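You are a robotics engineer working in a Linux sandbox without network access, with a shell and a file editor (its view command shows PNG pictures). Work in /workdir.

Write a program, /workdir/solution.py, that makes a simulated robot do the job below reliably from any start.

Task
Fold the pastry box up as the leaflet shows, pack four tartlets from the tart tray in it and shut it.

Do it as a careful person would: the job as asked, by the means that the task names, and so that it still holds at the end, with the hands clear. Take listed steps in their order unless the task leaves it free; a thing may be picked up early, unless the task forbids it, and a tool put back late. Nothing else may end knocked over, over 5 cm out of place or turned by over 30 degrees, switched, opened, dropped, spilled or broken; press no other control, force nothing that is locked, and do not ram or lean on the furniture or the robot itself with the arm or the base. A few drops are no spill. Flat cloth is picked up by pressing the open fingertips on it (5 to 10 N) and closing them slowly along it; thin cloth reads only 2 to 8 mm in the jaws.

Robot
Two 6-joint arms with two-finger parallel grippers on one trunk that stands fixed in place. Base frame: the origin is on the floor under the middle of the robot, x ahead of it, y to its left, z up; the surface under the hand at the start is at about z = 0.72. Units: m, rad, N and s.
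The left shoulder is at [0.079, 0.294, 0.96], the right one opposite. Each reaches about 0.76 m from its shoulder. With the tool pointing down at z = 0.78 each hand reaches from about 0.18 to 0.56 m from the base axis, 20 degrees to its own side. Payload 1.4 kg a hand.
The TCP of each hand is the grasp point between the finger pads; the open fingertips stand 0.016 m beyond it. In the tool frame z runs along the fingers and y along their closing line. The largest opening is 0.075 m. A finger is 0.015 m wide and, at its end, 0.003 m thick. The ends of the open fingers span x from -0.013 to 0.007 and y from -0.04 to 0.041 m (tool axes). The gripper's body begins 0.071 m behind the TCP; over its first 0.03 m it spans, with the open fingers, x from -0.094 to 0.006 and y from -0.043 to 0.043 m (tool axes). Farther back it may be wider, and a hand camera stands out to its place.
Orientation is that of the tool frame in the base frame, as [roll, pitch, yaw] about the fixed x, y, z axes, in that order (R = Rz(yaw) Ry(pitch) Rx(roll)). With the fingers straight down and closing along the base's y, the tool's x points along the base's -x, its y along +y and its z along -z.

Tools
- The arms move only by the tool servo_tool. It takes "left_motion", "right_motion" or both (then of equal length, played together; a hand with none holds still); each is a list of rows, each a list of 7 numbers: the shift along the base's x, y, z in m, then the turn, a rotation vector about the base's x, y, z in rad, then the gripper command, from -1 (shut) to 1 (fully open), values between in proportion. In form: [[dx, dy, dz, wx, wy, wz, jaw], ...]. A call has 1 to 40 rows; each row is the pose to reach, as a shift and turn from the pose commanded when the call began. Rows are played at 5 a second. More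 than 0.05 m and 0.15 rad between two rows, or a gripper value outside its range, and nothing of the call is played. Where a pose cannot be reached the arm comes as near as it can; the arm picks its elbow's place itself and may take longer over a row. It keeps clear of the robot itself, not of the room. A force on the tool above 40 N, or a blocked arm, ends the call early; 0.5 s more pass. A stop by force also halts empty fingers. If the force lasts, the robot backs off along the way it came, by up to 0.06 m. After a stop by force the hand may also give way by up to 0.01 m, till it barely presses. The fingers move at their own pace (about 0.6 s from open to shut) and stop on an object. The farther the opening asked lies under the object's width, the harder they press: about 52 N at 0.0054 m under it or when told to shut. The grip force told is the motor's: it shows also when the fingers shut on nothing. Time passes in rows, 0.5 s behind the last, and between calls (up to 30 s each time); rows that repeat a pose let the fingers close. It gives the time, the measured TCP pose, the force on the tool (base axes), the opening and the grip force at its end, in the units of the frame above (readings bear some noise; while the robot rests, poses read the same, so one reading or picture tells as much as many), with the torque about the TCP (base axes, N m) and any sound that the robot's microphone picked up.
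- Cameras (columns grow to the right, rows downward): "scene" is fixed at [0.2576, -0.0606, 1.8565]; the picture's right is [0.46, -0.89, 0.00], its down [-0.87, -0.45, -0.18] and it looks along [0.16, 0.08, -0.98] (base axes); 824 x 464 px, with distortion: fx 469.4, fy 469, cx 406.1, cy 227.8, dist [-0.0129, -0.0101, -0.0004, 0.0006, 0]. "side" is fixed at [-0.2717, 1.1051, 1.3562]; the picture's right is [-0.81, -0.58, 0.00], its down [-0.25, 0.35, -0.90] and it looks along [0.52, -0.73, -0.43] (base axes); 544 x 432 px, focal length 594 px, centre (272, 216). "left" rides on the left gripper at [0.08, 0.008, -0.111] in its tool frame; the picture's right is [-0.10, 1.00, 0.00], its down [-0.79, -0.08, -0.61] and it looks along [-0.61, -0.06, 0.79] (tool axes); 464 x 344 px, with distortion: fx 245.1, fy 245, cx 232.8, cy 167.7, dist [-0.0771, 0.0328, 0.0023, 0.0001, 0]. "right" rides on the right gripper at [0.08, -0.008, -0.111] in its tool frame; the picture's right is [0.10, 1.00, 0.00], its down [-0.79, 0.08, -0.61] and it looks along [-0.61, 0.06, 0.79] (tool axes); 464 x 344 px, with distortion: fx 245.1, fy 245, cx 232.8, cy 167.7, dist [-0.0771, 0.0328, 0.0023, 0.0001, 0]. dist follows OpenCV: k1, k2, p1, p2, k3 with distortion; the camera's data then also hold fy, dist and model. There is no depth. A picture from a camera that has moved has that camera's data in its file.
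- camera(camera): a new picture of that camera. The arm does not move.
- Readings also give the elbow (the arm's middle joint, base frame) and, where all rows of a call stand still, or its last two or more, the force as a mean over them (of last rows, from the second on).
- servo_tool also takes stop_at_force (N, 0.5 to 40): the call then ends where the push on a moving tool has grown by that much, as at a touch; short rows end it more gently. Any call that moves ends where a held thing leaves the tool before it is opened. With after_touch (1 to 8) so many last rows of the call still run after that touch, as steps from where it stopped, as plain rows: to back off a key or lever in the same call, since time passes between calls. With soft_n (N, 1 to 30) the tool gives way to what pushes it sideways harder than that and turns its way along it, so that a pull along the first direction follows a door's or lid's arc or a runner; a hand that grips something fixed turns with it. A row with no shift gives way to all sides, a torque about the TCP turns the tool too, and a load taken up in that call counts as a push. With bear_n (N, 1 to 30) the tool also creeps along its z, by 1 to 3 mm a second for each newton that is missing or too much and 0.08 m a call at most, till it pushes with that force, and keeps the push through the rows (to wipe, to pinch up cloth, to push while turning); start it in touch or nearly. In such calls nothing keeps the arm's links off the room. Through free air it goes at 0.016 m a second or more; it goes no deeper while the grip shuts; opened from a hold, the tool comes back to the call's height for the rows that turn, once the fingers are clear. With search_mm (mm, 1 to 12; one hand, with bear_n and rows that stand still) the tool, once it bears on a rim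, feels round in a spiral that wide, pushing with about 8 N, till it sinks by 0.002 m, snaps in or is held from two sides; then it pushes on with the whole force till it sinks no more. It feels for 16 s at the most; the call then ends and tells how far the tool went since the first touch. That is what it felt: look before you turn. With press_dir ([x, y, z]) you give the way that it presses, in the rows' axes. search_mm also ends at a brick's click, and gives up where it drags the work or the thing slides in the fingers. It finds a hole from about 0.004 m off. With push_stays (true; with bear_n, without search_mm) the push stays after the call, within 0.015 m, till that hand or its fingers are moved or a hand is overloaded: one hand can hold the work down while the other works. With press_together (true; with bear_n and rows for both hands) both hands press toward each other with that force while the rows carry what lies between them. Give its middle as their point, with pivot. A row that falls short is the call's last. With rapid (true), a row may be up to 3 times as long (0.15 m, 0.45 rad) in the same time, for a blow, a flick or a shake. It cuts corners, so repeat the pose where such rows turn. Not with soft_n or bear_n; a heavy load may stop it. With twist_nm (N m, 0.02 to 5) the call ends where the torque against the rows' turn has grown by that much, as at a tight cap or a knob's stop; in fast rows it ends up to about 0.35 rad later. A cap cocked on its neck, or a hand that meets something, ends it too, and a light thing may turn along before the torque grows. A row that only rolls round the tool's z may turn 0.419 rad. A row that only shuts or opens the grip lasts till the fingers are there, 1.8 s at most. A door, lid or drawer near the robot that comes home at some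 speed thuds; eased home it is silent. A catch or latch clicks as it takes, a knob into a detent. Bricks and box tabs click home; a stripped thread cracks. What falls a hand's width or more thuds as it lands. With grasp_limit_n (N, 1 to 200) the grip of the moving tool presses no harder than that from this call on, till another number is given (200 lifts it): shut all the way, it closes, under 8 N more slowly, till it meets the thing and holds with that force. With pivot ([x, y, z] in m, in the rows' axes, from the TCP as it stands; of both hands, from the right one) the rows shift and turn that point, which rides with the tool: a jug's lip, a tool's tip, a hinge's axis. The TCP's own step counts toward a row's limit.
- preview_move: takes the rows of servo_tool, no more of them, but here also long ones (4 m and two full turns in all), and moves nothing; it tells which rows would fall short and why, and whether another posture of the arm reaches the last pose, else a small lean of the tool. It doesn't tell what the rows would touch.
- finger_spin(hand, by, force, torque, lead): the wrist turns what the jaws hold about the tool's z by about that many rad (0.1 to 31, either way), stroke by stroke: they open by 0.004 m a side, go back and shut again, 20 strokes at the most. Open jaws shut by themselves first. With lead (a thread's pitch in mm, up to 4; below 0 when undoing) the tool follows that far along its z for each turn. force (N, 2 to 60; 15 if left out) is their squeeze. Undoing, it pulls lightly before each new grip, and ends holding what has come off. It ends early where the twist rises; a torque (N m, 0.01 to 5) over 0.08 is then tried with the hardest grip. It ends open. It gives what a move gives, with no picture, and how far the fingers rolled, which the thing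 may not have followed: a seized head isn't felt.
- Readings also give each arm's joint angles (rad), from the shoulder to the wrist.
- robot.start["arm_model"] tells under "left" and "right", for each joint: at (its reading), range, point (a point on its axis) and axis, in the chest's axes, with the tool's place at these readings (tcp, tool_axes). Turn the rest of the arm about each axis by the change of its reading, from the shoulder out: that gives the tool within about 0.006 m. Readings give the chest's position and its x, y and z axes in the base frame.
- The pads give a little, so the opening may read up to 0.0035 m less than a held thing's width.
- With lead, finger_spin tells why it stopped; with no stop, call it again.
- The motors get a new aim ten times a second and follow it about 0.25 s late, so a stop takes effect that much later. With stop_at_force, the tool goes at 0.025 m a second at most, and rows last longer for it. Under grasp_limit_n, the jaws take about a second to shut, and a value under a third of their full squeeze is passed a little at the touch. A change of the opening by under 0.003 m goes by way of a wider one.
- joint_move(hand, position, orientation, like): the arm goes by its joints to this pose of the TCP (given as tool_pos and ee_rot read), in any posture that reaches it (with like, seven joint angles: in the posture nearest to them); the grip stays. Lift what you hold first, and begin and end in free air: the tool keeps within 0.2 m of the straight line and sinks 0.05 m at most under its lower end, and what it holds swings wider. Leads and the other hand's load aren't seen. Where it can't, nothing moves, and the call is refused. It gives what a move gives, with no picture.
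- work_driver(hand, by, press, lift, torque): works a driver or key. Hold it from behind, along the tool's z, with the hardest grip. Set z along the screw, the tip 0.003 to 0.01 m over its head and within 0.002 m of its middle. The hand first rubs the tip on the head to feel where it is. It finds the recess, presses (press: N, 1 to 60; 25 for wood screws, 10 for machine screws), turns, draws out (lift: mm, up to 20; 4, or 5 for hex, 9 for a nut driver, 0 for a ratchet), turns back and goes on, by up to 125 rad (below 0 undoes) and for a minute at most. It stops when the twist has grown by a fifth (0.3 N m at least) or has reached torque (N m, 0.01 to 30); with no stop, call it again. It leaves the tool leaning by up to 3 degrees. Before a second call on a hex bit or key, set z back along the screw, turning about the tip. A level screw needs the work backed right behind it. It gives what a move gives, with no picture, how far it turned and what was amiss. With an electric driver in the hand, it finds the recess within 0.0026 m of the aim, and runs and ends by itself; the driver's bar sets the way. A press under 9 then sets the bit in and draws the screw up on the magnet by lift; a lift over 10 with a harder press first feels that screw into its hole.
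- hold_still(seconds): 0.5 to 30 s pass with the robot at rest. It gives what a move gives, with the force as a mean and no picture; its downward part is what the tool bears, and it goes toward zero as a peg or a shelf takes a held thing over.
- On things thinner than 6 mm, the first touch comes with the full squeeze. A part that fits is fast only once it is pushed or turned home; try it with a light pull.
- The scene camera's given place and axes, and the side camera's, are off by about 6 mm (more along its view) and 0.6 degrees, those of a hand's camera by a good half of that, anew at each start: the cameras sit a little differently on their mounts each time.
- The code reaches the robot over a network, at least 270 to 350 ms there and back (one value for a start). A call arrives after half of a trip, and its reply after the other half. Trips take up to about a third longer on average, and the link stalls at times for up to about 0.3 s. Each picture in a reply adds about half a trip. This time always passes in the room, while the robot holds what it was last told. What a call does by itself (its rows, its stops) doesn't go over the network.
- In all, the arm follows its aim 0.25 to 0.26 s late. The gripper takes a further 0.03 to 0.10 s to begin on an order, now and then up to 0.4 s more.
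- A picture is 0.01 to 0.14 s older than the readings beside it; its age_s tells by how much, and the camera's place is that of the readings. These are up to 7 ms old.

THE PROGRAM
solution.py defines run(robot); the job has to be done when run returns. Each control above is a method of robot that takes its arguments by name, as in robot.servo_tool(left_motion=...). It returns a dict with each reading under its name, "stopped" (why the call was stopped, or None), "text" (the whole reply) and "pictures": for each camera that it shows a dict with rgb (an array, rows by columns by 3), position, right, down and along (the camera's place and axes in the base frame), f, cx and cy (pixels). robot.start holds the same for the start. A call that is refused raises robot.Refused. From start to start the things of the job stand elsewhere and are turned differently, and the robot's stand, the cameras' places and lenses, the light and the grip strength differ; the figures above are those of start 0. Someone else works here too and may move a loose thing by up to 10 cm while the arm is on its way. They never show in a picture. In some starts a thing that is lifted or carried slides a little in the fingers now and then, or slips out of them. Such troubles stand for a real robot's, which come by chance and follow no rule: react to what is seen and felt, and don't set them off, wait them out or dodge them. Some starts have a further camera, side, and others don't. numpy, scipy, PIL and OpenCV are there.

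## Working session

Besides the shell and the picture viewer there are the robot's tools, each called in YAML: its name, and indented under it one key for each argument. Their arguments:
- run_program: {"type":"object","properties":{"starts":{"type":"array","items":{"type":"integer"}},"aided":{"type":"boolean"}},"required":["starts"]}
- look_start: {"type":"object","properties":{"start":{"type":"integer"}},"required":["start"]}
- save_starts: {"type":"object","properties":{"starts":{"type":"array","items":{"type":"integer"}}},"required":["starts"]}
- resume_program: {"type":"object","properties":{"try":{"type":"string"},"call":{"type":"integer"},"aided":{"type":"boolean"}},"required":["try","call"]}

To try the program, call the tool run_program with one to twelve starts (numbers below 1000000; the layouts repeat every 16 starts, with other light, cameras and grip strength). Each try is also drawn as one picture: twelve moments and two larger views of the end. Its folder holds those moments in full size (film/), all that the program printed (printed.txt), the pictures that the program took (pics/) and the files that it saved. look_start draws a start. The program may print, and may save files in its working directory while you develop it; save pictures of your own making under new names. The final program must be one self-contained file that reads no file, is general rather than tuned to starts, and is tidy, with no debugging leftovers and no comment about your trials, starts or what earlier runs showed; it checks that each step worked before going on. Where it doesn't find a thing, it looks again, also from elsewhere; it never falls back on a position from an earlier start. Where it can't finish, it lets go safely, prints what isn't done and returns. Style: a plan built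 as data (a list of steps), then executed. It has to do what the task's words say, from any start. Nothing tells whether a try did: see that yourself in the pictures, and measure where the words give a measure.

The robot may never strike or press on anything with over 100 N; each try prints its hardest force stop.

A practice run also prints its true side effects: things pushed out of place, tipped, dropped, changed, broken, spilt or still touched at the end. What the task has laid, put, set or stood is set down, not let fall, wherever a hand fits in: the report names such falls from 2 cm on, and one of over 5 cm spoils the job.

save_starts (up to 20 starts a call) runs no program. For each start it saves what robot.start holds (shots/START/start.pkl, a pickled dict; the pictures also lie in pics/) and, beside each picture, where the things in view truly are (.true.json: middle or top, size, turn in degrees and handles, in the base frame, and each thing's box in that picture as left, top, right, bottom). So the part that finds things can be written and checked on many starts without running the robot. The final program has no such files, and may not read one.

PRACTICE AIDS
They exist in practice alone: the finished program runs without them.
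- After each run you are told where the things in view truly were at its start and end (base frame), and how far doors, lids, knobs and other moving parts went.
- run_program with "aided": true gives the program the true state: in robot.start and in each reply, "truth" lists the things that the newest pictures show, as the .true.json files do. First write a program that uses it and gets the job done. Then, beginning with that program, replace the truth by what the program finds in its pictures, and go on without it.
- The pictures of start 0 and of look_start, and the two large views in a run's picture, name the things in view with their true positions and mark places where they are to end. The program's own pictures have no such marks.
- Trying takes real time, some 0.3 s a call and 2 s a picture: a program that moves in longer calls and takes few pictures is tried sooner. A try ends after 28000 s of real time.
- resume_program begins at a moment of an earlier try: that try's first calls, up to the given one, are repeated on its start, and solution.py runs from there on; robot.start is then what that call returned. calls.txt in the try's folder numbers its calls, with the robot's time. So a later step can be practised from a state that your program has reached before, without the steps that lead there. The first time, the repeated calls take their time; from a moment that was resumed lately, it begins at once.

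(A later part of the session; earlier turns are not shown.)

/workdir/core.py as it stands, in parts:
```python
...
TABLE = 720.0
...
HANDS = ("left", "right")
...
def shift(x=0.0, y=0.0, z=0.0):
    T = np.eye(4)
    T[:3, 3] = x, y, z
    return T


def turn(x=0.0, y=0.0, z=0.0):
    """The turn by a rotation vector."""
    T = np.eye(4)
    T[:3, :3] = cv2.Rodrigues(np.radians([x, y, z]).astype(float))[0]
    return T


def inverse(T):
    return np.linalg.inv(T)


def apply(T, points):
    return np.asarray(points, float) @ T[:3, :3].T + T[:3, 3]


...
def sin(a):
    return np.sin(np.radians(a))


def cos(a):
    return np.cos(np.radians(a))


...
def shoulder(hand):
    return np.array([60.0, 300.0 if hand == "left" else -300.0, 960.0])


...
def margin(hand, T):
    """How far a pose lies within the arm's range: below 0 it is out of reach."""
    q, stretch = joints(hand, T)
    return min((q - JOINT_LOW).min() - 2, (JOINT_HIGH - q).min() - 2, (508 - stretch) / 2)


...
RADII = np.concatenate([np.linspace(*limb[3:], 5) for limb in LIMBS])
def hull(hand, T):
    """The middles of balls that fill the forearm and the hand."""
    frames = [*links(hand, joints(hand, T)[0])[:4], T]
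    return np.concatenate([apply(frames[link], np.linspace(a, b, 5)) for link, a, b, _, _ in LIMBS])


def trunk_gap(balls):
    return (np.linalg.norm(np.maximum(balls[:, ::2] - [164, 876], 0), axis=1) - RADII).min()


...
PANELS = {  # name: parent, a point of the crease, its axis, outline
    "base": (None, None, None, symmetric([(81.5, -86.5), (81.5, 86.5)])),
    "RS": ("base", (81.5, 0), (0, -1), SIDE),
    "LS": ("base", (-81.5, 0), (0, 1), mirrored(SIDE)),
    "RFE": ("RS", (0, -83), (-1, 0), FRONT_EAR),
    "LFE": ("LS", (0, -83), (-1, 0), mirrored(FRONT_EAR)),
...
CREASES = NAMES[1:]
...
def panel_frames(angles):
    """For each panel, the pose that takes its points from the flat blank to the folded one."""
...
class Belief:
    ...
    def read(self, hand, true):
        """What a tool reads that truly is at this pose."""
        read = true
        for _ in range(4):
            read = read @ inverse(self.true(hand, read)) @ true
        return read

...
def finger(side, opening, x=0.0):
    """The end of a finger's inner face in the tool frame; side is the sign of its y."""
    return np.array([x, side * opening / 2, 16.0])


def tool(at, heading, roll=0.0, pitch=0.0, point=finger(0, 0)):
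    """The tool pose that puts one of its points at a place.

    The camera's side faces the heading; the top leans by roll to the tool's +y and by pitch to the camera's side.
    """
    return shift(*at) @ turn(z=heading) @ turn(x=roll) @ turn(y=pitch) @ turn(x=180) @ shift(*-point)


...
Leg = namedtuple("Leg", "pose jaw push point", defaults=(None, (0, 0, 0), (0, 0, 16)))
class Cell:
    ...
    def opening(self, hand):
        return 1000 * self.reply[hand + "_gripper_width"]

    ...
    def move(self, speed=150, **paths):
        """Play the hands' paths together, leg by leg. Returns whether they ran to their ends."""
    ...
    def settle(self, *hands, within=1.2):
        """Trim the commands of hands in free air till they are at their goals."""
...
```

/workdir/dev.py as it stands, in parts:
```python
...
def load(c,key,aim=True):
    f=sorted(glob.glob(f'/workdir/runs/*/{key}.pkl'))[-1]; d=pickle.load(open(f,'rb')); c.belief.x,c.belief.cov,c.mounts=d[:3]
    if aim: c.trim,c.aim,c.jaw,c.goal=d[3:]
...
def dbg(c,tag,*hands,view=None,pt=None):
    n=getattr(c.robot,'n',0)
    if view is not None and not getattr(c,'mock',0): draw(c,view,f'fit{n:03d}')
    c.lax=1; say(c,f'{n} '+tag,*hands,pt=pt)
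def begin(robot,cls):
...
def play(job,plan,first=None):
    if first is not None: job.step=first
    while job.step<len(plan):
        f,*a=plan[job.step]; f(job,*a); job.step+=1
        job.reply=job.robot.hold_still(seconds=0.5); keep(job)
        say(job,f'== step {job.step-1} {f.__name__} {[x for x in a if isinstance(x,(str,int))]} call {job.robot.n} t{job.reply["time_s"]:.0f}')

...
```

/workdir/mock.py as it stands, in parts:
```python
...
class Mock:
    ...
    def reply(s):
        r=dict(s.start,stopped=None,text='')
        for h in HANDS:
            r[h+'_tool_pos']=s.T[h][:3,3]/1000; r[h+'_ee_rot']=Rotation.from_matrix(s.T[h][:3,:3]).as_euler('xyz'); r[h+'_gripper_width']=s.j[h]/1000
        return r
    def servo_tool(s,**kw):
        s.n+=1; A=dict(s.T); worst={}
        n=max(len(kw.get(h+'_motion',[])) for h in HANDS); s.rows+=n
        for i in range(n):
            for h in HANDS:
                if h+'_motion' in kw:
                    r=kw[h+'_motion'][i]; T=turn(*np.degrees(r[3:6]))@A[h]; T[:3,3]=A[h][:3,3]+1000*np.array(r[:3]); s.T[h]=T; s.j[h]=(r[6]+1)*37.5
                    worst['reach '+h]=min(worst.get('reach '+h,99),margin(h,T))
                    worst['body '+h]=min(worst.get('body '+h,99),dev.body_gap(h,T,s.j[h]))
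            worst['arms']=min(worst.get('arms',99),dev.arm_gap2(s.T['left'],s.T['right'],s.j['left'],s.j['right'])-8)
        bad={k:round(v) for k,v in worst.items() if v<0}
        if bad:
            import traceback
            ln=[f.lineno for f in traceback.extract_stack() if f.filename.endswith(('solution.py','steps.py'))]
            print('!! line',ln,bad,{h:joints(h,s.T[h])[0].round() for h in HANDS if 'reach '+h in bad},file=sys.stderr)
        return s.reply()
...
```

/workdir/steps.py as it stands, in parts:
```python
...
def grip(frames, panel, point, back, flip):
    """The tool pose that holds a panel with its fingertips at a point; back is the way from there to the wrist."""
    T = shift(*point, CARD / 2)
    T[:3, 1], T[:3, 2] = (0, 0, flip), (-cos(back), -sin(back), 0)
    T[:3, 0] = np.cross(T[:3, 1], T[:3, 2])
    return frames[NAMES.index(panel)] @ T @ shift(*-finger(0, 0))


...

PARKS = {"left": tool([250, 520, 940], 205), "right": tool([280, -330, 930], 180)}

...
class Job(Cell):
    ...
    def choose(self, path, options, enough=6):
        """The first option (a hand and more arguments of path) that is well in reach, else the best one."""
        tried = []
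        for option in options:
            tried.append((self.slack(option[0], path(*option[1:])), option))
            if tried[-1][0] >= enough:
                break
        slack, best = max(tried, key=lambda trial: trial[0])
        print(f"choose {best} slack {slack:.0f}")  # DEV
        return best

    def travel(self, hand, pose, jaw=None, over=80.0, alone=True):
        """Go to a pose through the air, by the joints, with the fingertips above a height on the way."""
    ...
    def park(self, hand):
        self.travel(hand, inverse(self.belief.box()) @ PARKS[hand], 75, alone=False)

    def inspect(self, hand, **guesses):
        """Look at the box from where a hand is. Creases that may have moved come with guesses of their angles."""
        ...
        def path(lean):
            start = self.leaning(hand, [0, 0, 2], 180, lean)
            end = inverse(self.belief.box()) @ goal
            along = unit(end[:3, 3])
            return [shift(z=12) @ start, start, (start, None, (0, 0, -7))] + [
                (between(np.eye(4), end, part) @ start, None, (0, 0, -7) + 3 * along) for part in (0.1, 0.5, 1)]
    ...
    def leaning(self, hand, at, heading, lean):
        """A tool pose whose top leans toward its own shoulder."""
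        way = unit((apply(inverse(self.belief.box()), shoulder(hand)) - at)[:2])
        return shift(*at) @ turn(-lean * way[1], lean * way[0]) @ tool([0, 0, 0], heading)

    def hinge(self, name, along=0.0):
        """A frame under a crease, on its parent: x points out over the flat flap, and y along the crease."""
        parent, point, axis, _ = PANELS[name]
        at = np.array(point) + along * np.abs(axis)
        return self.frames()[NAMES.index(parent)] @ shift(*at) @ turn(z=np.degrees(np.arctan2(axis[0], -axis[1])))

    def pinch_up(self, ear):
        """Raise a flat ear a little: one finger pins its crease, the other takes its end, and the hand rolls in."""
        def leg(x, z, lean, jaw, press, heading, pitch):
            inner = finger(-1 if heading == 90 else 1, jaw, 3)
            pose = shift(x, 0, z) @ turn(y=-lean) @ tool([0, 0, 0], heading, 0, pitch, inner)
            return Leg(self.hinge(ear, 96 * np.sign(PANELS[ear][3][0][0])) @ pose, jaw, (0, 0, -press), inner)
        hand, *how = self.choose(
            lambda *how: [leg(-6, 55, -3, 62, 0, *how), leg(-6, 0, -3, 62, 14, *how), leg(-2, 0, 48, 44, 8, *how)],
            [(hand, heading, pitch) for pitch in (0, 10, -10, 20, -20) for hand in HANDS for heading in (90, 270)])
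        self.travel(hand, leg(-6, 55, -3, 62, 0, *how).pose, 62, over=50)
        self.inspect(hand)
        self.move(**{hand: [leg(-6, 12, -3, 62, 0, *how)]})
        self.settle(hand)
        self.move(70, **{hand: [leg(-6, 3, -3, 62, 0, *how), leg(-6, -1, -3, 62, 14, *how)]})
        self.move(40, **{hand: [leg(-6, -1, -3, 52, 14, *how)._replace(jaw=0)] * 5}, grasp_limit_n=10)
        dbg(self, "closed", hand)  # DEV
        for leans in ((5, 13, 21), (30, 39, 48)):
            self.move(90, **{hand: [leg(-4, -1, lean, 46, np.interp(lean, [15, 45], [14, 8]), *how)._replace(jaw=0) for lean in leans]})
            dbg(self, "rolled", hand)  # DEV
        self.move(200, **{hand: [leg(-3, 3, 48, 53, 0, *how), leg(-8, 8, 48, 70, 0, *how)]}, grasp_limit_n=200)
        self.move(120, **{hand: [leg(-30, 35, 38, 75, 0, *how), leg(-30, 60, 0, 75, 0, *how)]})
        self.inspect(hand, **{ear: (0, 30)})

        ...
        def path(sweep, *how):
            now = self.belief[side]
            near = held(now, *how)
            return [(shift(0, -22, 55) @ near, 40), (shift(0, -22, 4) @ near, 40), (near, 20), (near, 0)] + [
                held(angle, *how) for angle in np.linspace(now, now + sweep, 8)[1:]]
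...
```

```bash
cd /workdir && head -22 runs/049*/printed.txt | cut -c1-130; cat > t4.py <<'E'
import sys; sys.path.insert(0,'/workdir')
from steps import *
np.set_printoptions(precision=0,suppress=True,linewidth=200)
def comp(hand,T):
    T=box@T; b=hull(hand,T)
    return margin(hand,T),trunk_gap(b),(b[:,2]-RADII)[:-10].min()-TABLE
def fr(**a): return panel_frames([a.get(n,0) for n in CREASES])
for bx in (360,405):
 box=shift(bx,190,720)
 for side,ear,s,e,hand in (('LS','LFE',-1,-1,'right'),('RS','RFE',1,-1,'right'),('LS','LBE',-1,1,'left'),('RS','RBE',1,1,'left')):
  for a0 in (0,22,44):
    out=[]
    for flip in (1,-1):
        for sweep in (74,66,58,50,42,34):
          for skew in range(-20,90,5):
            c=np.array([comp(hand,grip(fr(**{ear:60,side:a0+a}),ear,(s*97,e*97),e*(90-s*skew),flip)@shift(-3)) for a in (0,sweep)]).min(0)
            out.append((min(c[0],c[1]/2,(c[2]-6)/2),hand,flip,sweep,skew,c))
    b=max(out,key=lambda o:min(o[0],1)*100+o[3]+o[0]/10); print(bx,ear,a0,'%.0f'%b[0],*b[1:])
E
python3 t4.py
```

```text
resumed 039_start6/state_0008.pkl 0.0020
choose ('left', 270, 0) slack 9
10 see 0.75 d0.5  | box 16 -2 1 y-2 t0  
15 closed | l -90.6 -108.6 -1.1 F 0 -1 15 w47.3 g10 | box 15 -5 2 y-2 t0  
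16 rolled | l -90.8 -104.5 10.2 F -2 -2 14 w40.3 g14 | box 16 -3 2 y-2 t0 LFE25 
17 rolled | l -89.7 -94.9 18.9 F 1 -1 9 w39.3 g8 | box 16 -3 2 y-2 t0 LFE52 
20 see 0.82 d0.8  | box 16 -3 2 y-2 t0 LFE22 
== step 2 pinch_up ['LFE'] call 21 t37 | box 16 -3 2 y-2 t0 LFE22 
choose ('right', 50, -1, 10) slack 4
24 see 0.83 d1.2  | box 11 -4 2 y-2 t0 LFE22 
27 clamped | r -94.8 -76.1 28.9 F 0 -3 5 w1.7 g59 | box 12 21 2 y0 t0 LFE56 LBE1 
28 half | r -81.7 -76.3 32.2 F -1 0 1 w1.7 g59 | box 10 25 2 y1 t0 LFE56 LS19 LBE1 
29 turned | r -72.9 -79.6 31.8 F -1 -2 2 w1.7 g59 | box 1 25 2 y4 t0 LFE53 LS47 LBE1 
30 back | r -84.2 -75.6 33.3 F 1 -1 5 w1.7 g59 | box 2 26 1 y3 t0 LFE55 LS28 LBE1 
33 see 0.70 d0.5  | box 11 -5 1 y-2 t0 LFE29 LS21 LBE1 
== step 3 lever_up ['LS', 'LFE'] call 34 t71 | box 11 -5 1 y-2 t0 LFE29 LS21 LBE1 
choose ('left', 270, 10) slack 16
37 see 0.91 d0.7  | box 16 -5 1 y-2 t0 LFE29 RBE1 LS21 
43 closed | l 95.4 -105.8 -4.2 F -0 -1 12 w52.8 g8 | box 16 -7 2 y-2 t0 LFE29 RBE1 LS21 
44 rolled | l 95.1 -100.8 6.2 F -3 -1 11 w47.0 | box 16 -6 2 y-2 t0 RFE24 LFE29 RBE1 LS21 
45 rolled | l 89.5 -87.5 4.2 F -2 -1 5 w10.1 | box 16 -7 2 y-2 t0 RFE6 LFE29 RBE1 LS21 
48 see 0.91 d0.3  | box 17 -5 2 y-2 t0 RFE6 LFE29 RBE1 LS21 
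360 LFE 0 -1 right 1 34 0 [32. -2.  5.]
360 LFE 22 2 right -1 34 15 [ 3.  5. 45.]
360 LFE 44 4 right -1 42 35 [ 4.  8. 24.]
360 RFE 0 5 right 1 50 0 [ 5. 98. 20.]
360 RFE 22 2 right 1 50 20 [ 2. 92. 18.]
360 RFE 44 9 right 1 42 35 [ 9. 94. 24.]
360 LBE 0 -1 left -1 34 0 [24. -2.  5.]
360 LBE 22 2 left -1 34 20 [24.  3. 10.]
360 LBE 44 2 left -1 42 45 [19.  5. 16.]
360 RBE 0 4 left -1 66 15 [ 4. 89. 20.]
360 RBE 22 6 left -1 66 35 [ 9. 71. 19.]
360 RBE 44 8 left -1 66 60 [ 8. 66. 29.]
405 LFE 0 2 right 1 50 15 [13.  9.  9.]
405 LFE 22 2 right -1 66 40 [ 2. 11. 33.]
405 LFE 44 7 right -1 50 65 [10. 15. 50.]
405 RFE 0 4 right 1 42 -10 [  5. 131.  13.]
405 RFE 22 2 right 1 42 10 [  4. 125.  11.]
405 RFE 44 1 right 1 42 30 [  1. 115.  10.]
405 LBE 0 2 left -1 50 15 [16.  9.  9.]
405 LBE 22 3 left -1 58 40 [11.  6. 15.]
405 LBE 44 3 left -1 66 70 [ 9.  5. 12.]
405 RBE 0 3 left -1 58 5 [  3. 122.  12.]
405 RBE 22 3 left -1 58 25 [  7. 108.  11.]
405 RBE 44 5 left -1 58 50 [  5. 105.  23.]
```

```bash
cd /workdir && python3 - <<'E'
s=open('steps.py').read()
a=s.index('    def pinch_up(')
s=s[:a]+'''    def survey(self, hand, at, **guesses):
        """Look at the box from above a point of it."""
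        def path(lean, height):
            way = apply(inverse(self.belief.box()), shoulder(hand))[:2] - at
            return [self.leaning(hand, [*at, height], np.degrees(np.arctan2(way[1], way[0])), lean)]
        _, *how = self.choose(path, [(hand, lean, 85) for lean in (0, 10, 20, 30, 40, -10)])
        self.travel(hand, path(*how)[0], 75, over=55)
        return self.inspect(hand, **guesses)

    def pinch_up(self, ear):
        """Raise a flat ear a little: one finger pins its crease, the other takes its end, and the hand rolls in."""
        length = np.ptp(np.array(PANELS[ear][3])[:, 1])

        def leg(x, z, lean, jaw, press, heading, pitch):
            inner = finger(-1 if heading == 90 else 1, jaw, 3)
            pose = shift(x, 0, z) @ turn(y=-lean) @ tool([0, 0, 0], heading, 0, pitch, inner)
            return Leg(self.hinge(ear, 99 * np.sign(PANELS[ear][3][0][0])) @ pose, jaw, (0, 0, -press), inner)
        hand, *how = self.choose(
            lambda *how: [leg(-8, 55, -3, 62, 0, *how), leg(-8, 0, -3, 62, 20, *how), leg(-2, 0, 48, 44, 12, *how)],
            [(hand, heading, pitch) for pitch in (0, 10, -10, 20, -20) for hand in HANDS for heading in (90, 270)])
        jaw = length + 16
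        self.travel(hand, leg(-8, 55, -3, jaw, 0, *how).pose, jaw, over=50)
        self.inspect(hand)
        self.move(**{hand: [leg(-8, 12, -3, jaw, 0, *how)]})
        self.settle(hand)
        self.move(70, **{hand: [leg(-8, 3, -3, jaw, 0, *how), leg(-8, -1, -3, jaw, 20, *how)]})
        self.move(40, **{hand: [leg(-8, -1, -3, jaw - 9, 20, *how)._replace(jaw=0)] * 5}, grasp_limit_n=9)
        dbg(self, "closed", hand)  # DEV
        for leans in ((4, 11), (18, 25), (32, 40), (44, 48)):
            jaw = np.clip(self.opening(hand), length - 4, length + 8)
            self.move(60, **{hand: [leg(min(-2, length - jaw - 1), -1, lean, jaw, np.interp(lean, [25, 45], [20, 12]), *how)._replace(jaw=0) for lean in leans]})
            dbg(self, "rolled", hand)  # DEV
        self.move(200, **{hand: [leg(-3, 3, 48, self.opening(hand) + 6, 0, *how), leg(-8, 8, 48, 70, 0, *how)]}, grasp_limit_n=200)
        self.move(120, **{hand: [leg(-30, 35, 38, 75, 0, *how), leg(-30, 60, 0, 75, 0, *how)]})
        self.inspect(hand, **{ear: (0, 25)})

    def lever_up(self, side, ear):
        """Hold a side by its half-raised ear and turn it up against the table, with a new grip for each stroke."""
        s, e = np.sign(PANELS[ear][3][1])

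        def held(angle, flip, skew):
            frames = self.frames(**{ear: 58, side: angle})
            return grip(frames, ear, (s * 100, e * 106), e * (90 - s * skew), flip) @ shift(-3, 0, 4)

        def stroke(start, sweep, *how):
            return [held(angle, *how) for angle in np.linspace(start, start + sweep, 6)]

        def options(start, hands, flips):
            return [(hand, start, sweep, flip, start + skew) for sweep in (66, 58, 50, 42, 34) if start + sweep < 105
                    for skew in (15, 5, 25, 10, 20, 0, -10) for hand in hands for flip in flips]
        hand, angle, sweep, flip, skew = self.choose(stroke, options(self.belief[side], HANDS, (1, -1)), 2)
        self.travel(hand, shift(0, e * 20, 45) @ held(angle, flip, skew), 40, over=45)
        self.inspect(hand)
        near = held(angle, flip, skew)
        self.move(**{hand: [shift(0, e * 20, 10) @ near]})
        self.settle(hand)
        self.move(50, **{hand: [shift(0, e * 20, -5) @ near, (shift(0, e * 6, -4) @ near, 14), (near, 0), near]})
        dbg(self, "clamped", hand)  # DEV
        while self.opening(hand) > 0.8:
            self.move(90, **{hand: stroke(angle, sweep, flip, skew)[1:]})
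            dbg(self, "turned", hand)  # DEV
            angle += sweep - SPRING
            back = held(angle, flip, skew)
            if angle > 54:
                break
            _, _, sweep, _, skew = self.choose(stroke, options(angle, [hand], [flip]), 2)
            again = held(angle, flip, skew)
            self.move(100, **{hand: [back, (back, 9), back, again, again, (again, 0), again]})
            dbg(self, "again", hand)  # DEV
        else:
            back = self.pose(hand)
        self.move(100, **{hand: [back, (back, 20), back, back @ shift(z=-45)]})
        self.survey(hand, (s * 70, e * 50), **{side: (angle,), ear: (30,)})

    def set_wall(self, side, goal):
        """Clamp a raised side and bend it so far past its goal that it springs back to it."""
        s, start = np.sign(PANELS[side][1][0]), self.belief[side]
        end = goal + SPRING * np.sign(goal - start)

        def held(angle, flip, pitch, y):
            return grip(self.frames(**{side: angle}), side, (s * 90, y), 90 - s * (90 + pitch), flip) @ shift(-3)

        def path(first, *how):
            near, out = held(first, *how), s * 18 * (cos(start) - cos(first))
            return [(shift(out, 0, 50) @ near, 46), (shift(out) @ near, 46), (near, 0), near] + [
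                held(angle, *how) for angle in (*np.linspace(first, end, 4)[1:], goal)]
        hand, *how = self.choose(path, [(hand, max(start, first), flip, pitch, y) for first in (78, 84, 90) for pitch in (0, 15, -15, 30, -30)
                                        for y in (0, -40, 40) for hand in HANDS for flip in (1, -1)])
        self.travel(hand, path(*how)[0][0], 46, over=50)
        self.inspect(hand)
        legs = path(*how)
        self.move(60, **{hand: legs[:4]})
        dbg(self, "clamped", hand)  # DEV
        self.move(80, **{hand: legs[4:-1]})
        dbg(self, "turned", hand)  # DEV
        self.move(100, **{hand: [legs[-1], (legs[-1], 30), legs[-1], shift(z=50) @ legs[-1]]})
        self.inspect(hand, **{side: (goal,)})

    def fold_ear(self, ear, goal):
        """Fold an ear in: one finger pins the bottom of the box while the other sweeps the ear round."""
        s, e = np.sign(PANELS[ear][3][1])
        end = goal + SPRING

        def leg(angle, jaw, z, press, side):
            """The angle is that of the closing line, from the flat ear's direction toward the outside."""
            heading = np.degrees(np.arctan2(e * cos(angle), s * sin(angle))) - 90 * side
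            anchor = finger(side, jaw, 3)
            pose = tool([s * 57.5, e * 56, z], heading, 6 * side, 28 if side * s * e < 0 else 0, anchor)
            return Leg(pose, jaw, (0, 0, -press), anchor)

        def path(side):
            last = 4.5 + 24 * cos(end) + 27 * sin(end)
            return [leg(45, 75, 50, 0, side), leg(45, 75, 12, 0, side), leg(45, 75, 3, 0, side), leg(45, 75, 0, 12, side),
                    leg(30, 62, 0, 12, side), leg(10, 52, 0, 12, side), leg(-5, 36, 0, 12, side),
                    leg(90 - end, last, 0, 12, side), leg(90 - end, last, 0, 12, side)]
        hand, side = self.choose(path, [(hand, side) for hand in HANDS for side in (1, -1)])
        self.travel(hand, path(side)[0].pose, 75, over=50)
        self.inspect(hand)
        legs = path(side)
        self.move(**{hand: legs[1:2]})
        self.settle(hand)
        self.move(70, **{hand: legs[2:4]})
        dbg(self, "pinned", hand)  # DEV
        self.move(70, **{hand: legs[4:]})
        dbg(self, "swept", hand)  # DEV
        self.move(80, **{hand: [leg(0, 45, 0, 12, side), leg(0, 45, 4, 0, side), leg(0, 45, 55, 0, side)]})
        self.inspect(hand, **{ear: (goal,)})
'''
s=s.replace('PARKS = {','SPRING = 26.0  # a crease springs back by about this angle\nPARKS = {')
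open('steps.py','w').write(s)
E
cat > solution.py <<'E'
import sys; sys.path.insert(0,'/workdir')
from dev import *
from steps import *
def cal(c):
    load(c,'cal6',False); c.park('right')
J=Job
def run(robot):
    job=begin(robot,Job)
    play(job,[(cal,),(J.drag,shift(390,190,720)),(J.pinch_up,'LBE'),(J.lever_up,'LS','LBE'),(J.set_wall,'LS',88),(J.pinch_up,'RBE'),(J.lever_up,'RS','RBE'),(J.set_wall,'RS',88),
      (J.fold_ear,'LFE',80),(J.fold_ear,'RFE',80),(J.fold_ear,'LBE',92),(J.fold_ear,'RBE',92)])
E
python3 - <<'E'
s=open('/workdir/mock.py').read()
s=s.replace("r[h+'_gripper_width']=s.j[h]/1000","r[h+'_gripper_width']=max(1.7,s.j[h])/1000")
open('/workdir/mock.py','w').write(s)
E
python3 mock.py 6 2>&1 | head -40
```

```text
!! line [9, 189] {'body left': -3} {}
!! line [9, 191] {'body left': -4} {}
!! line [9, 202] {'body left': -4} {}
!! line [9, 202] {'body left': -3} {}
!! line [9, 202] {'body left': -1} {}
!! line [9, 186, 72] {'reach left': -5} {'left': array([11., 77., 32., 91., 63., 22.])}
!! line [9, 189] {'reach left': -2} {'left': array([11., 80., 33., 86., 63., 22.])}
!! line [9, 191] {'reach left': -1} {'left': array([ 8., 78., 39., 81., 62., 20.])}
choose ('left', 0) slack 31
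choose ('left', 90, -10) slack 6
choose ('left', np.float64(-0.027733972715163667), 34, -1, np.float64(-0.027733972715163667)) slack -3
choose ('left', np.float64(7.972266027284836), 34, -1, np.float64(7.972266027284836)) slack -3
choose ('left', np.float64(15.972266027284835), 34, -1, np.float64(15.972266027284835)) slack -3
choose ('left', np.float64(23.972266027284835), 42, -1, np.float64(23.972266027284835)) slack -1
choose ('left', np.float64(39.97226602728483), 42, -1, np.float64(39.97226602728483)) slack 2
choose ('left', 0, 85) slack 29
choose ('left', 78, 1, 0, 0) slack 10
choose ('left', 90, 0) slack 12
choose ('left', np.float64(-0.04984404822142894), 66, -1, np.float64(14.950155951778571)) slack 2
choose ('left', np.float64(39.95015595177857), 58, -1, np.float64(54.95015595177857)) slack 12
choose ('left', 0, 85) slack 39
choose ('left', 78, 1, 0, 0) slack 18
choose ('left', 1) slack 13
choose ('left', 1) slack 29
choose ('left', -1) slack 15
choose ('left', -1) slack 29
start 6 calls 74 rows 534
```

```bash
cd /workdir && sed -i 's/print(f"choose {best} slack {slack:.0f}")/print("choose", *(x if isinstance(x, str) else round(float(x)) for x in best), f"slack {slack:.0f}")/' steps.py && grep -n '"choose"' steps.py
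```

```text
50:        print("choose", *(x if isinstance(x, str) else round(float(x)) for x in best), f"slack {slack:.0f}")  # DEV
```

resume_program:
  try: "039_start6"
  call: 8
  aided: true

```text
start 6: the program ran to its end; ended at 220 s after 109 calls; force stops 0; side effects: tart box inner is still touched; picture: runs/050_start6/film.png
truly, at the start (base frame, m): pastry box middle [0.465, 0.142, 0.721], turned -3.0 degrees; tartlet middle [0.422, -0.109, 0.733], turned -98.0 degrees; pastry box inside top [0.465, 0.144, 0.723], turned -3.0 degrees; tartlet middle [0.499, -0.111, 0.733], turned -75.0 degrees; tartlet middle [0.649, -0.132, 0.733], turned -29.0 degrees; tartlet middle [0.573, -0.13, 0.733], turned -52.0 degrees; pastry box left front ear middle [0.359, 0.042, 0.721], turned to 0.0 degrees (shut 90.0, open 0.0); pastry box left side middle [0.365, 0.148, 0.721], turned to 0.0 degrees (shut 90.0, open 0.0); pastry box inner wall middle [0.456, -0.006, 0.721], turned to 0.0 degrees (shut 90.0, open 0.0); pastry box wall top middle [0.457, 0.015, 0.721], turned to 0.0 degrees (shut 90.0, open 0.0); pastry box left back ear middle [0.371, 0.252, 0.721], turned to 0.0 degrees (shut 90.0, open 0.0); tart tray middle [0.536, -0.12, 0.724], turned -98.0 degrees; pastry box front wall middle [0.459, 0.037, 0.721], turned to -0.0 degrees (shut 90.0, open 0.0); pastry box back wall middle [0.47, 0.247, 0.721], turned to -0.0 degrees (shut 90.0, open 0.0); hopper lid middle [0.46, -0.407, 0.736], turned -90.0 degrees; pastry box right front ear middle [0.558, 0.031, 0.721], turned to 0.0 degrees (shut 90.0, open 0.0)
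truly, at the end (base frame, m): pastry box middle [0.14, 0.034, 0.296], turned 118.0 degrees; tartlet middle [0.422, -0.109, 0.733], turned -98.0 degrees; pastry box inside top [0.139, 0.034, 0.294], turned 118.0 degrees; tartlet middle [0.499, -0.111, 0.733], turned -75.0 degrees; tartlet middle [0.649, -0.132, 0.733], turned -29.0 degrees; tartlet middle [0.573, -0.13, 0.733], turned -52.0 degrees; pump valve middle [0.37, -0.507, 0.73], turned -90.0 degrees; hopper lid middle [0.46, -0.407, 0.736], turned -90.0 degrees; seal ring middle [0.445, -0.507, 0.724], turned -90.0 degrees; pump barrel middle [0.53, -0.507, 0.755], turned -90.0 degrees; tart tray middle [0.536, -0.12, 0.724], turned -98.0 degrees; seal ring middle [0.445, -0.582, 0.724], turned -90.0 degrees; piston middle [0.605, -0.507, 0.769], turned -90.0 degrees; leaflet middle [0.874, 0.097, 0.853], turned -91.0 degrees
truly, parts that move: pastry box left front ear turns from 90 (shut) to 0 (open) degrees: 0 at the start, -1.5 to 9 on the way, -0.2 at the end; pastry box left side turns from 90 (shut) to 0 (open) degrees: 0 at the start, -0.2 to 110.7 on the way, 55.7 at the end; pastry box inner wall turns from 90 (shut) to 0 (open) degrees: 0 at the start, 0 to 0.5 on the way, 0.5 at the end; pastry box wall top turns from 90 (shut) to 0 (open) degrees: 0 at the start, 0 to 0.2 on the way, 0 at the end; pastry box left back ear turns from 90 (shut) to 0 (open) degrees: 0 at the start, 0 to 54.1 on the way, 28.3 at the end; pastry box front wall turns from 90 (shut) to 0 (open) degrees: -0 at the start, -2.9 to 1.3 on the way, -2.9 at the end; pastry box back wall turns from 90 (shut) to 0 (open) degrees: -0 at the start, -10.3 to 0.6 on the way, -1.9 at the end; pastry box right front ear turns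 from 90 (shut) to 0 (open) degrees: 0 at the start, 0 to 1.4 on the way, 1 at the end
 RBE4 LBE28 RFE1 LS56 
== step 5 pinch_up ['RBE'] call 59 t111 | box 18 -10 1 y-2 t0 RBE4 LBE28 RFE1 LS56 
choose left 0 50 -1 0 slack 8
61 see 0.88 d1.0  | box 15 -12 1 y-2 t0 RBE4 LBE28 LS56 RFE1 
66 clamped | l 99.5 95.0 13.2 F 2 1 0 w0.2 g45 | box 15 -12 1 y-2 t0 RBE4 LBE28 RFE1 LS56 
choose left 0 85 slack 30
69 see 0.97 d0.3  | box 17 -10 1 y-2 t0 RBE4 LBE28 RFE1 LS56 
== step 6 lever_up ['RS', 'RBE'] call 70 t131 | box 17 -10 1 y-2 t0 RBE4 LBE28 RFE1 LS56 
choose left 78 1 0 0 slack 16
72 see 0.98 d1.6  | box 15 -8 1 y-2 t0 RBE4 RFE1 LS56 LBE28 
73 clamped | l 79.8 4.6 5.7 F 2 0 -0 w0.1 g45 | box 15 -8 1 y-2 t0 RBE4 RFE1 LS56 LBE28 
74 turned | l 77.3 3.0 5.7 F 3 -1 -3 w0.1 g45 | box 15 -8 1 y-2 t0 RBE4 RFE1 LS56 LBE28 
76 see 0.91 d2.0  | box 16 -8 1 y-2 t0 RBE4 RFE1 LS56 LBE28 
== step 7 set_wall ['RS', 88] call 77 t147 | box 16 -8 1 y-2 t0 RBE4 RFE1 LS56 LBE28 
choose left 1 slack 28
79 see 0.80 d1.0  | box 20 -6 1 y-2 t0 LS56 LBE28 RFE1 RBE4 
84 pinned | l -84.0 -87.9 4.7 F 1 -0 13 w75.2 | box 22 -4 1 y-1 t0 LFE-2 LS53 RFE1 LBE28 RBE4 
85 swept | l -47.3 -78.5 2.3 F 1 -2 10 w24.2 | box -117 27 2 y76 t0 LFE9 LS58 RFE1 LBE28 BW-4 RBE4 
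87 see 0.00 d0.1  | box -137 -14 -53 y101 t49 FW-3 LS56 RFE1 LBE28 BW-2 
== step 8 fold_ear ['LFE', 80] call 88 t167 | box -137 -14 -53 y101 t49 FW-3 LS56 RFE1 LBE28 BW-2 
choose left 1 slack 33
90 see 0.00 d1.3  | box -230 -160 -424 y126 t109  
93 pinned | l 80.9 -80.7 2.5 F -2 1 12 w75.0 | box -230 -160 -424 y125 t110  
94 swept | l 49.3 -70.1 0.4 F -0 -1 14 w22.9 | box -230 -160 -424 y125 t110  
   no truth for RFE
96 see 0.00 d0.9 RFE 1~1 | box -230 -160 -424 y125 t110  
== step 9 fold_ear ['RFE', 80] call 97 t184 | box -230 -160 -424 y125 t110  
choose left -1 slack 34
99 see 0.00 d0.8  | box -230 -160 -424 y124 t110  
104 pinned | l -85.4 87.1 1.9 F 2 0 11 w74.4 | box -231 -161 -424 y124 t110  
105 swept | l -55.2 74.7 -0.9 F 3 3 10 w16.3 | box -231 -161 -424 y124 t110  
   no truth for LBE
107 see 0.00 d0.9 LBE 28~1 | box -231 -161 -424 y124 t110  
== step 10 fold_ear ['LBE', 92] call 108 t202 | box -231 -161 -424 y124 t110  
choose left -1 slack 32
110 see 0.00 d0.9  | box -231 -161 -424 y123 t110  
113 pinned | l 80.1 81.7 2.4 F 1 -1 10 w74.8 | box -231 -161 -424 y123 t110  
114 swept | l 46.4 68.5 -0.2 F -1 1 14 w16.7 | box -231 -161 -424 y123 t110  
   no truth for RBE
116 see 0.00 d1.4 RBE 4~1 | box -231 -161 -424 y123 t110  
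== step 11 fold_ear ['RBE', 92] call 117 t220 | box -231 -161 -424 y123 t110
```

```bash
cd /workdir && head -44 runs/050*/printed.txt | cut -c1-150
```

```text
resumed 039_start6/state_0008.pkl 0.0020
choose left 90 0 slack 12
10 see 0.90 d0.2  | box 17 -10 1 y-2 t0  
15 closed | l -96.1 106.9 -2.6 F -1 1 19 w45.3 g12 | box 16 -8 2 y-2 t0 LBE1 
16 rolled | l -96.0 105.1 2.8 F 1 1 18 w41.1 g11 | box 16 -8 2 y-2 t0 LBE15 
17 rolled | l -95.6 100.1 7.5 F 0 1 20 w41.1 g11 | box 16 -8 2 y-2 t0 LBE29 
18 rolled | l -95.8 95.5 12.0 F -0 2 14 w41.0 g10 | box 16 -8 2 y-2 t0 LBE44 
19 rolled | l -96.2 93.2 13.7 F -2 1 13 w40.5 g7 | box 16 -8 2 y-2 t0 LBE52 
22 see 0.90 d0.3  | box 16 -10 1 y-2 t0 LBE23 
== step 2 pinch_up ['LBE'] call 23 t40 | box 16 -10 1 y-2 t0 LBE23 
choose left 0 58 -1 25 slack 3
25 see 0.95 d0.4  | box 17 -13 1 y-2 t0 LBE23 
29 clamped | l -89.1 89.3 28.3 F -1 3 7 w2.2 g59 | box 22 -27 2 y-2 t0 LBE54 
30 turned | l -68.0 91.6 23.8 F -2 -0 2 w2.2 g59 | box 8 -27 2 y-5 t0 LBE53 LS57 
choose left 32 66 -1 57 slack 4
31 again | l -75.3 87.1 33.4 F -1 -1 7 w1.8 g59 | box 11 -35 1 y-3 t0 LBE54 LS28 
32 turned | l -55.2 94.3 10.4 F -4 -1 3 w1.6 g59 | box 3 -25 7 y-5 t3 LBE54 LS92 
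choose left 0 85 slack 46
35 see 0.86 d0.4  | box 17 -8 2 y-2 t0 LBE29 LS46 
== step 3 lever_up ['LS', 'LBE'] call 36 t69 | box 17 -8 2 y-2 t0 LBE29 LS46 
choose left 78 1 0 0 slack 19
38 see 0.75 d1.3  | box 19 -5 2 y-2 t0 LS46 LBE29 
39 clamped | l -74.2 -6.2 16.1 F 0 -0 2 w2.0 g59 | box 30 -7 3 y-2 t1 LS76 LBE29 
40 turned | l -68.3 0.3 14.2 F -2 1 4 w2.0 g59 | box 29 -1 5 y-3 t2 LS111 LBE30 FW1 BW-10 
42 see 0.90 d1.1  | box 18 -5 2 y-2 t0 LS56 LBE28 FW1 RFE1 
== step 4 set_wall ['LS', 88] call 43 t84 | box 18 -5 2 y-2 t0 LS56 LBE28 FW1 RFE1 
choose left 90 10 slack 16
45 see 0.89 d0.6  | box 19 -10 2 y-2 t0 LBE28 RFE1 LS56 
51 closed | l 96.0 104.1 -5.7 F 2 0 18 w52.2 g10 | box 18 -7 1 y-1 t0 LBE28 RFE1 LS56 
52 rolled | l 95.3 100.7 0.3 F -0 1 18 w51.5 g6 | box 18 -7 1 y-1 t0 RBE15 LBE28 RFE1 LS56 
53 rolled | l 96.3 90.6 2.4 F 3 -1 16 w29.7 | box 18 -5 1 y-1 t0 RBE4 LBE28 RFE1 LS56 
54 rolled | l 95.6 83.2 -2.1 F -1 0 10 w0.0 g46 | box 19 -1 1 y-0 t0 RBE4 RFE1 LBE28 LS56 
55 rolled | l 95.9 82.6 -1.4 F -1 -0 9 w0.0 g45 | box 19 -1 1 y-0 t0 RBE4 RFE1 LBE28 LS56 
58 see 0.92 d1.3  | box 18 -10 1 y-2 t0 RBE4 LBE28 RFE1 LS56 
== step 5 pinch_up ['RBE'] call 59 t111 | box 18 -10 1 y-2 t0 RBE4 LBE28 RFE1 LS56 
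choose left 0 50 -1 0 slack 8
61 see 0.88 d1.0  | box 15 -12 1 y-2 t0 RBE4 LBE28 LS56 RFE1 
66 clamped | l 99.5 95.0 13.2 F 2 1 0 w0.2 g45 | box 15 -12 1 y-2 t0 RBE4 LBE28 RFE1 LS56 
choose left 0 85 slack 30
69 see 0.97 d0.3  | box 17 -10 1 y-2 t0 RBE4 LBE28 RFE1 LS56 
== step 6 lever_up ['RS', 'RBE'] call 70 t131 | box 17 -10 1 y-2 t0 RBE4 LBE28 RFE1 LS56 
choose left 78 1 0 0 slack 16
72 see 0.98 d1.6  | box 15 -8 1 y-2 t0 RBE4 RFE1 LS56 LBE28 
73 clamped | l 79.8 4.6 5.7 F 2 0 -0 w0.1 g45 | box 15 -8 1 y-2 t0 RBE4 RFE1 LS56 LBE28 
```

```bash
cd /workdir && grep -l -E "(LS|RS|IW|FW|BW|LID|FE|BE)(7[5-9]|57)" runs/0[0-3]*/printed.txt; for f in $(grep -l -E "(LS|RS)(7[5-9])" runs/0[0-3]*/printed.txt); do echo $f; cut -c1-140 $f | tail -32; done
```

```text
runs/037_start6/printed.txt
runs/037_start6/printed.txt
open | l -100.6 31.5 44.1 F 1 -0 -2 w56.0 | box 13 -6 1 y-2 t0 LS3  
  look left 0.93 120 innov 1.1 0.0 -0.1 box [448.2 149.3  -1.4]
LS 0.13262094903530852 3.0
down | l -74.2 29.2 -2.6 F 2 -2 19 w55.2 | box 14 -6 1 y-2 t0 LS3  
close | l -75.9 29.7 -2.7 F 1 -2 19 w46.6 g12 | box 11 -6 1 y-2 t0 LS3  
roll | l -76.9 31.7 -4.7 F -0 0 16 w29.1 | box 17 -7 1 y-2 t0 LS18  
open | l -98.1 32.9 46.6 F 1 -1 -1 w56.0 | box 19 -6 1 y-2 t0 LS18  
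  look left 0.92 120 innov -5.7 -0.8 -0.2 box [453.9 151.   -0.9]
LS 15.925891823564616 18.5
down | l -73.6 28.7 2.1 F 1 -0 16 w51.5 | box 13 -8 1 y-2 t0 LS18  
close | l -90.4 28.9 -0.9 F 0 -1 15 w31.8 g11 | box 10 -7 2 y-2 t0 LS14  
roll | l -85.0 32.6 -2.9 F -7 2 13 w31.7 g9 | box 10 -7 1 y-2 t0 LS52  
clamp | l -83.9 32.6 3.4 F 1 -3 14 w23.3 g24 | box 13 -7 1 y-1 t0 LS60  
open | l -98.0 31.6 45.5 F 1 -0 -1 w52.1 | box 24 -6 1 y-1 t0 LS28  
  look left 0.95 123 innov -11.1 -0.1 0.0 box [465.5 152.7   0. ]
LS 25.33774354242076 27.6
down | l -72.4 27.7 1.8 F 1 -1 18 w51.9 | box 12 -8 1 y-2 t0 LS28  
close | l -86.6 28.9 -1.0 F -1 -0 14 w36.0 g2 | box 12 -8 1 y-1 t0 LS25  
roll | l -83.5 32.1 -3.7 F -6 3 12 w30.4 g14 | box 10 -7 1 y-1 t0 LS62  
clamp | l -81.1 32.3 4.9 F -5 0 16 w18.7 g18 | box 13 -7 1 y-1 t0 LS78  
open | l -98.6 31.5 44.8 F 0 1 -1 w51.9 | box 15 -7 1 y-1 t0 LS57  
  look left 1.00 110 innov -3.2 -2.6 0.3 box [469.  155.9   0.5]
LS 56.28592231466084 57.1
down | l -45.4 29.5 -2.2 F -1 -1 14 w74.9 | box 12 -10 1 y-2 t0 LS57  
th60 23 61 | l -44.6 30.8 -3.8 F -5 2 13 w60.9 | box 10 -10 1 y-2 t0 LS70  
th80 31 54 | l -44.6 30.0 -4.1 F -14 4 20 w53.2 | box 15 -10 1 y-2 t0 LS77  
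th100 35 46 | l -42.1 27.9 0.4 F 4 -2 2 w46.7 | box 32 -12 1 y0 t0 LS68 stopped in row 1 (left hand): the force on the tool passed its limit
th120 35 36 | l 18.3 8.1 1.2 F -1 0 0 w36.2 | box 112 -17 1 y7 t0 LS43 stopped in row 4 (left hand): the force on the tool passed its limit 
th140 35 26 | l 65.4 -6.9 0.6 F -12 3 24 w29.4 g18 | box 154 -34 2 y4 t0 LS37  stops so far: 2, the hardest at 40 N
th160 35 16 | l 103.2 -13.4 16.6 F -23 8 5 w34.5 | box 184 -43 2 y3 t1 LS27 stopped in row 1 (left hand): the force on the tool passed its l
th175 14 11 | l -12.9 13.0 -23.0 F 8 -3 10 w10.7 g2 | box 136 -44 34 y-3 t24 LS24 BW6 LW1 LID3  stops so far: 3, the hardest at 40 N
open | l -59.1 32.8 58.0 F 0 -1 -1 w40.0 | box 51 -54 4 y-29 t2 LS41 FW2 LW2  stops so far: 3, the hardest at 40 N
```

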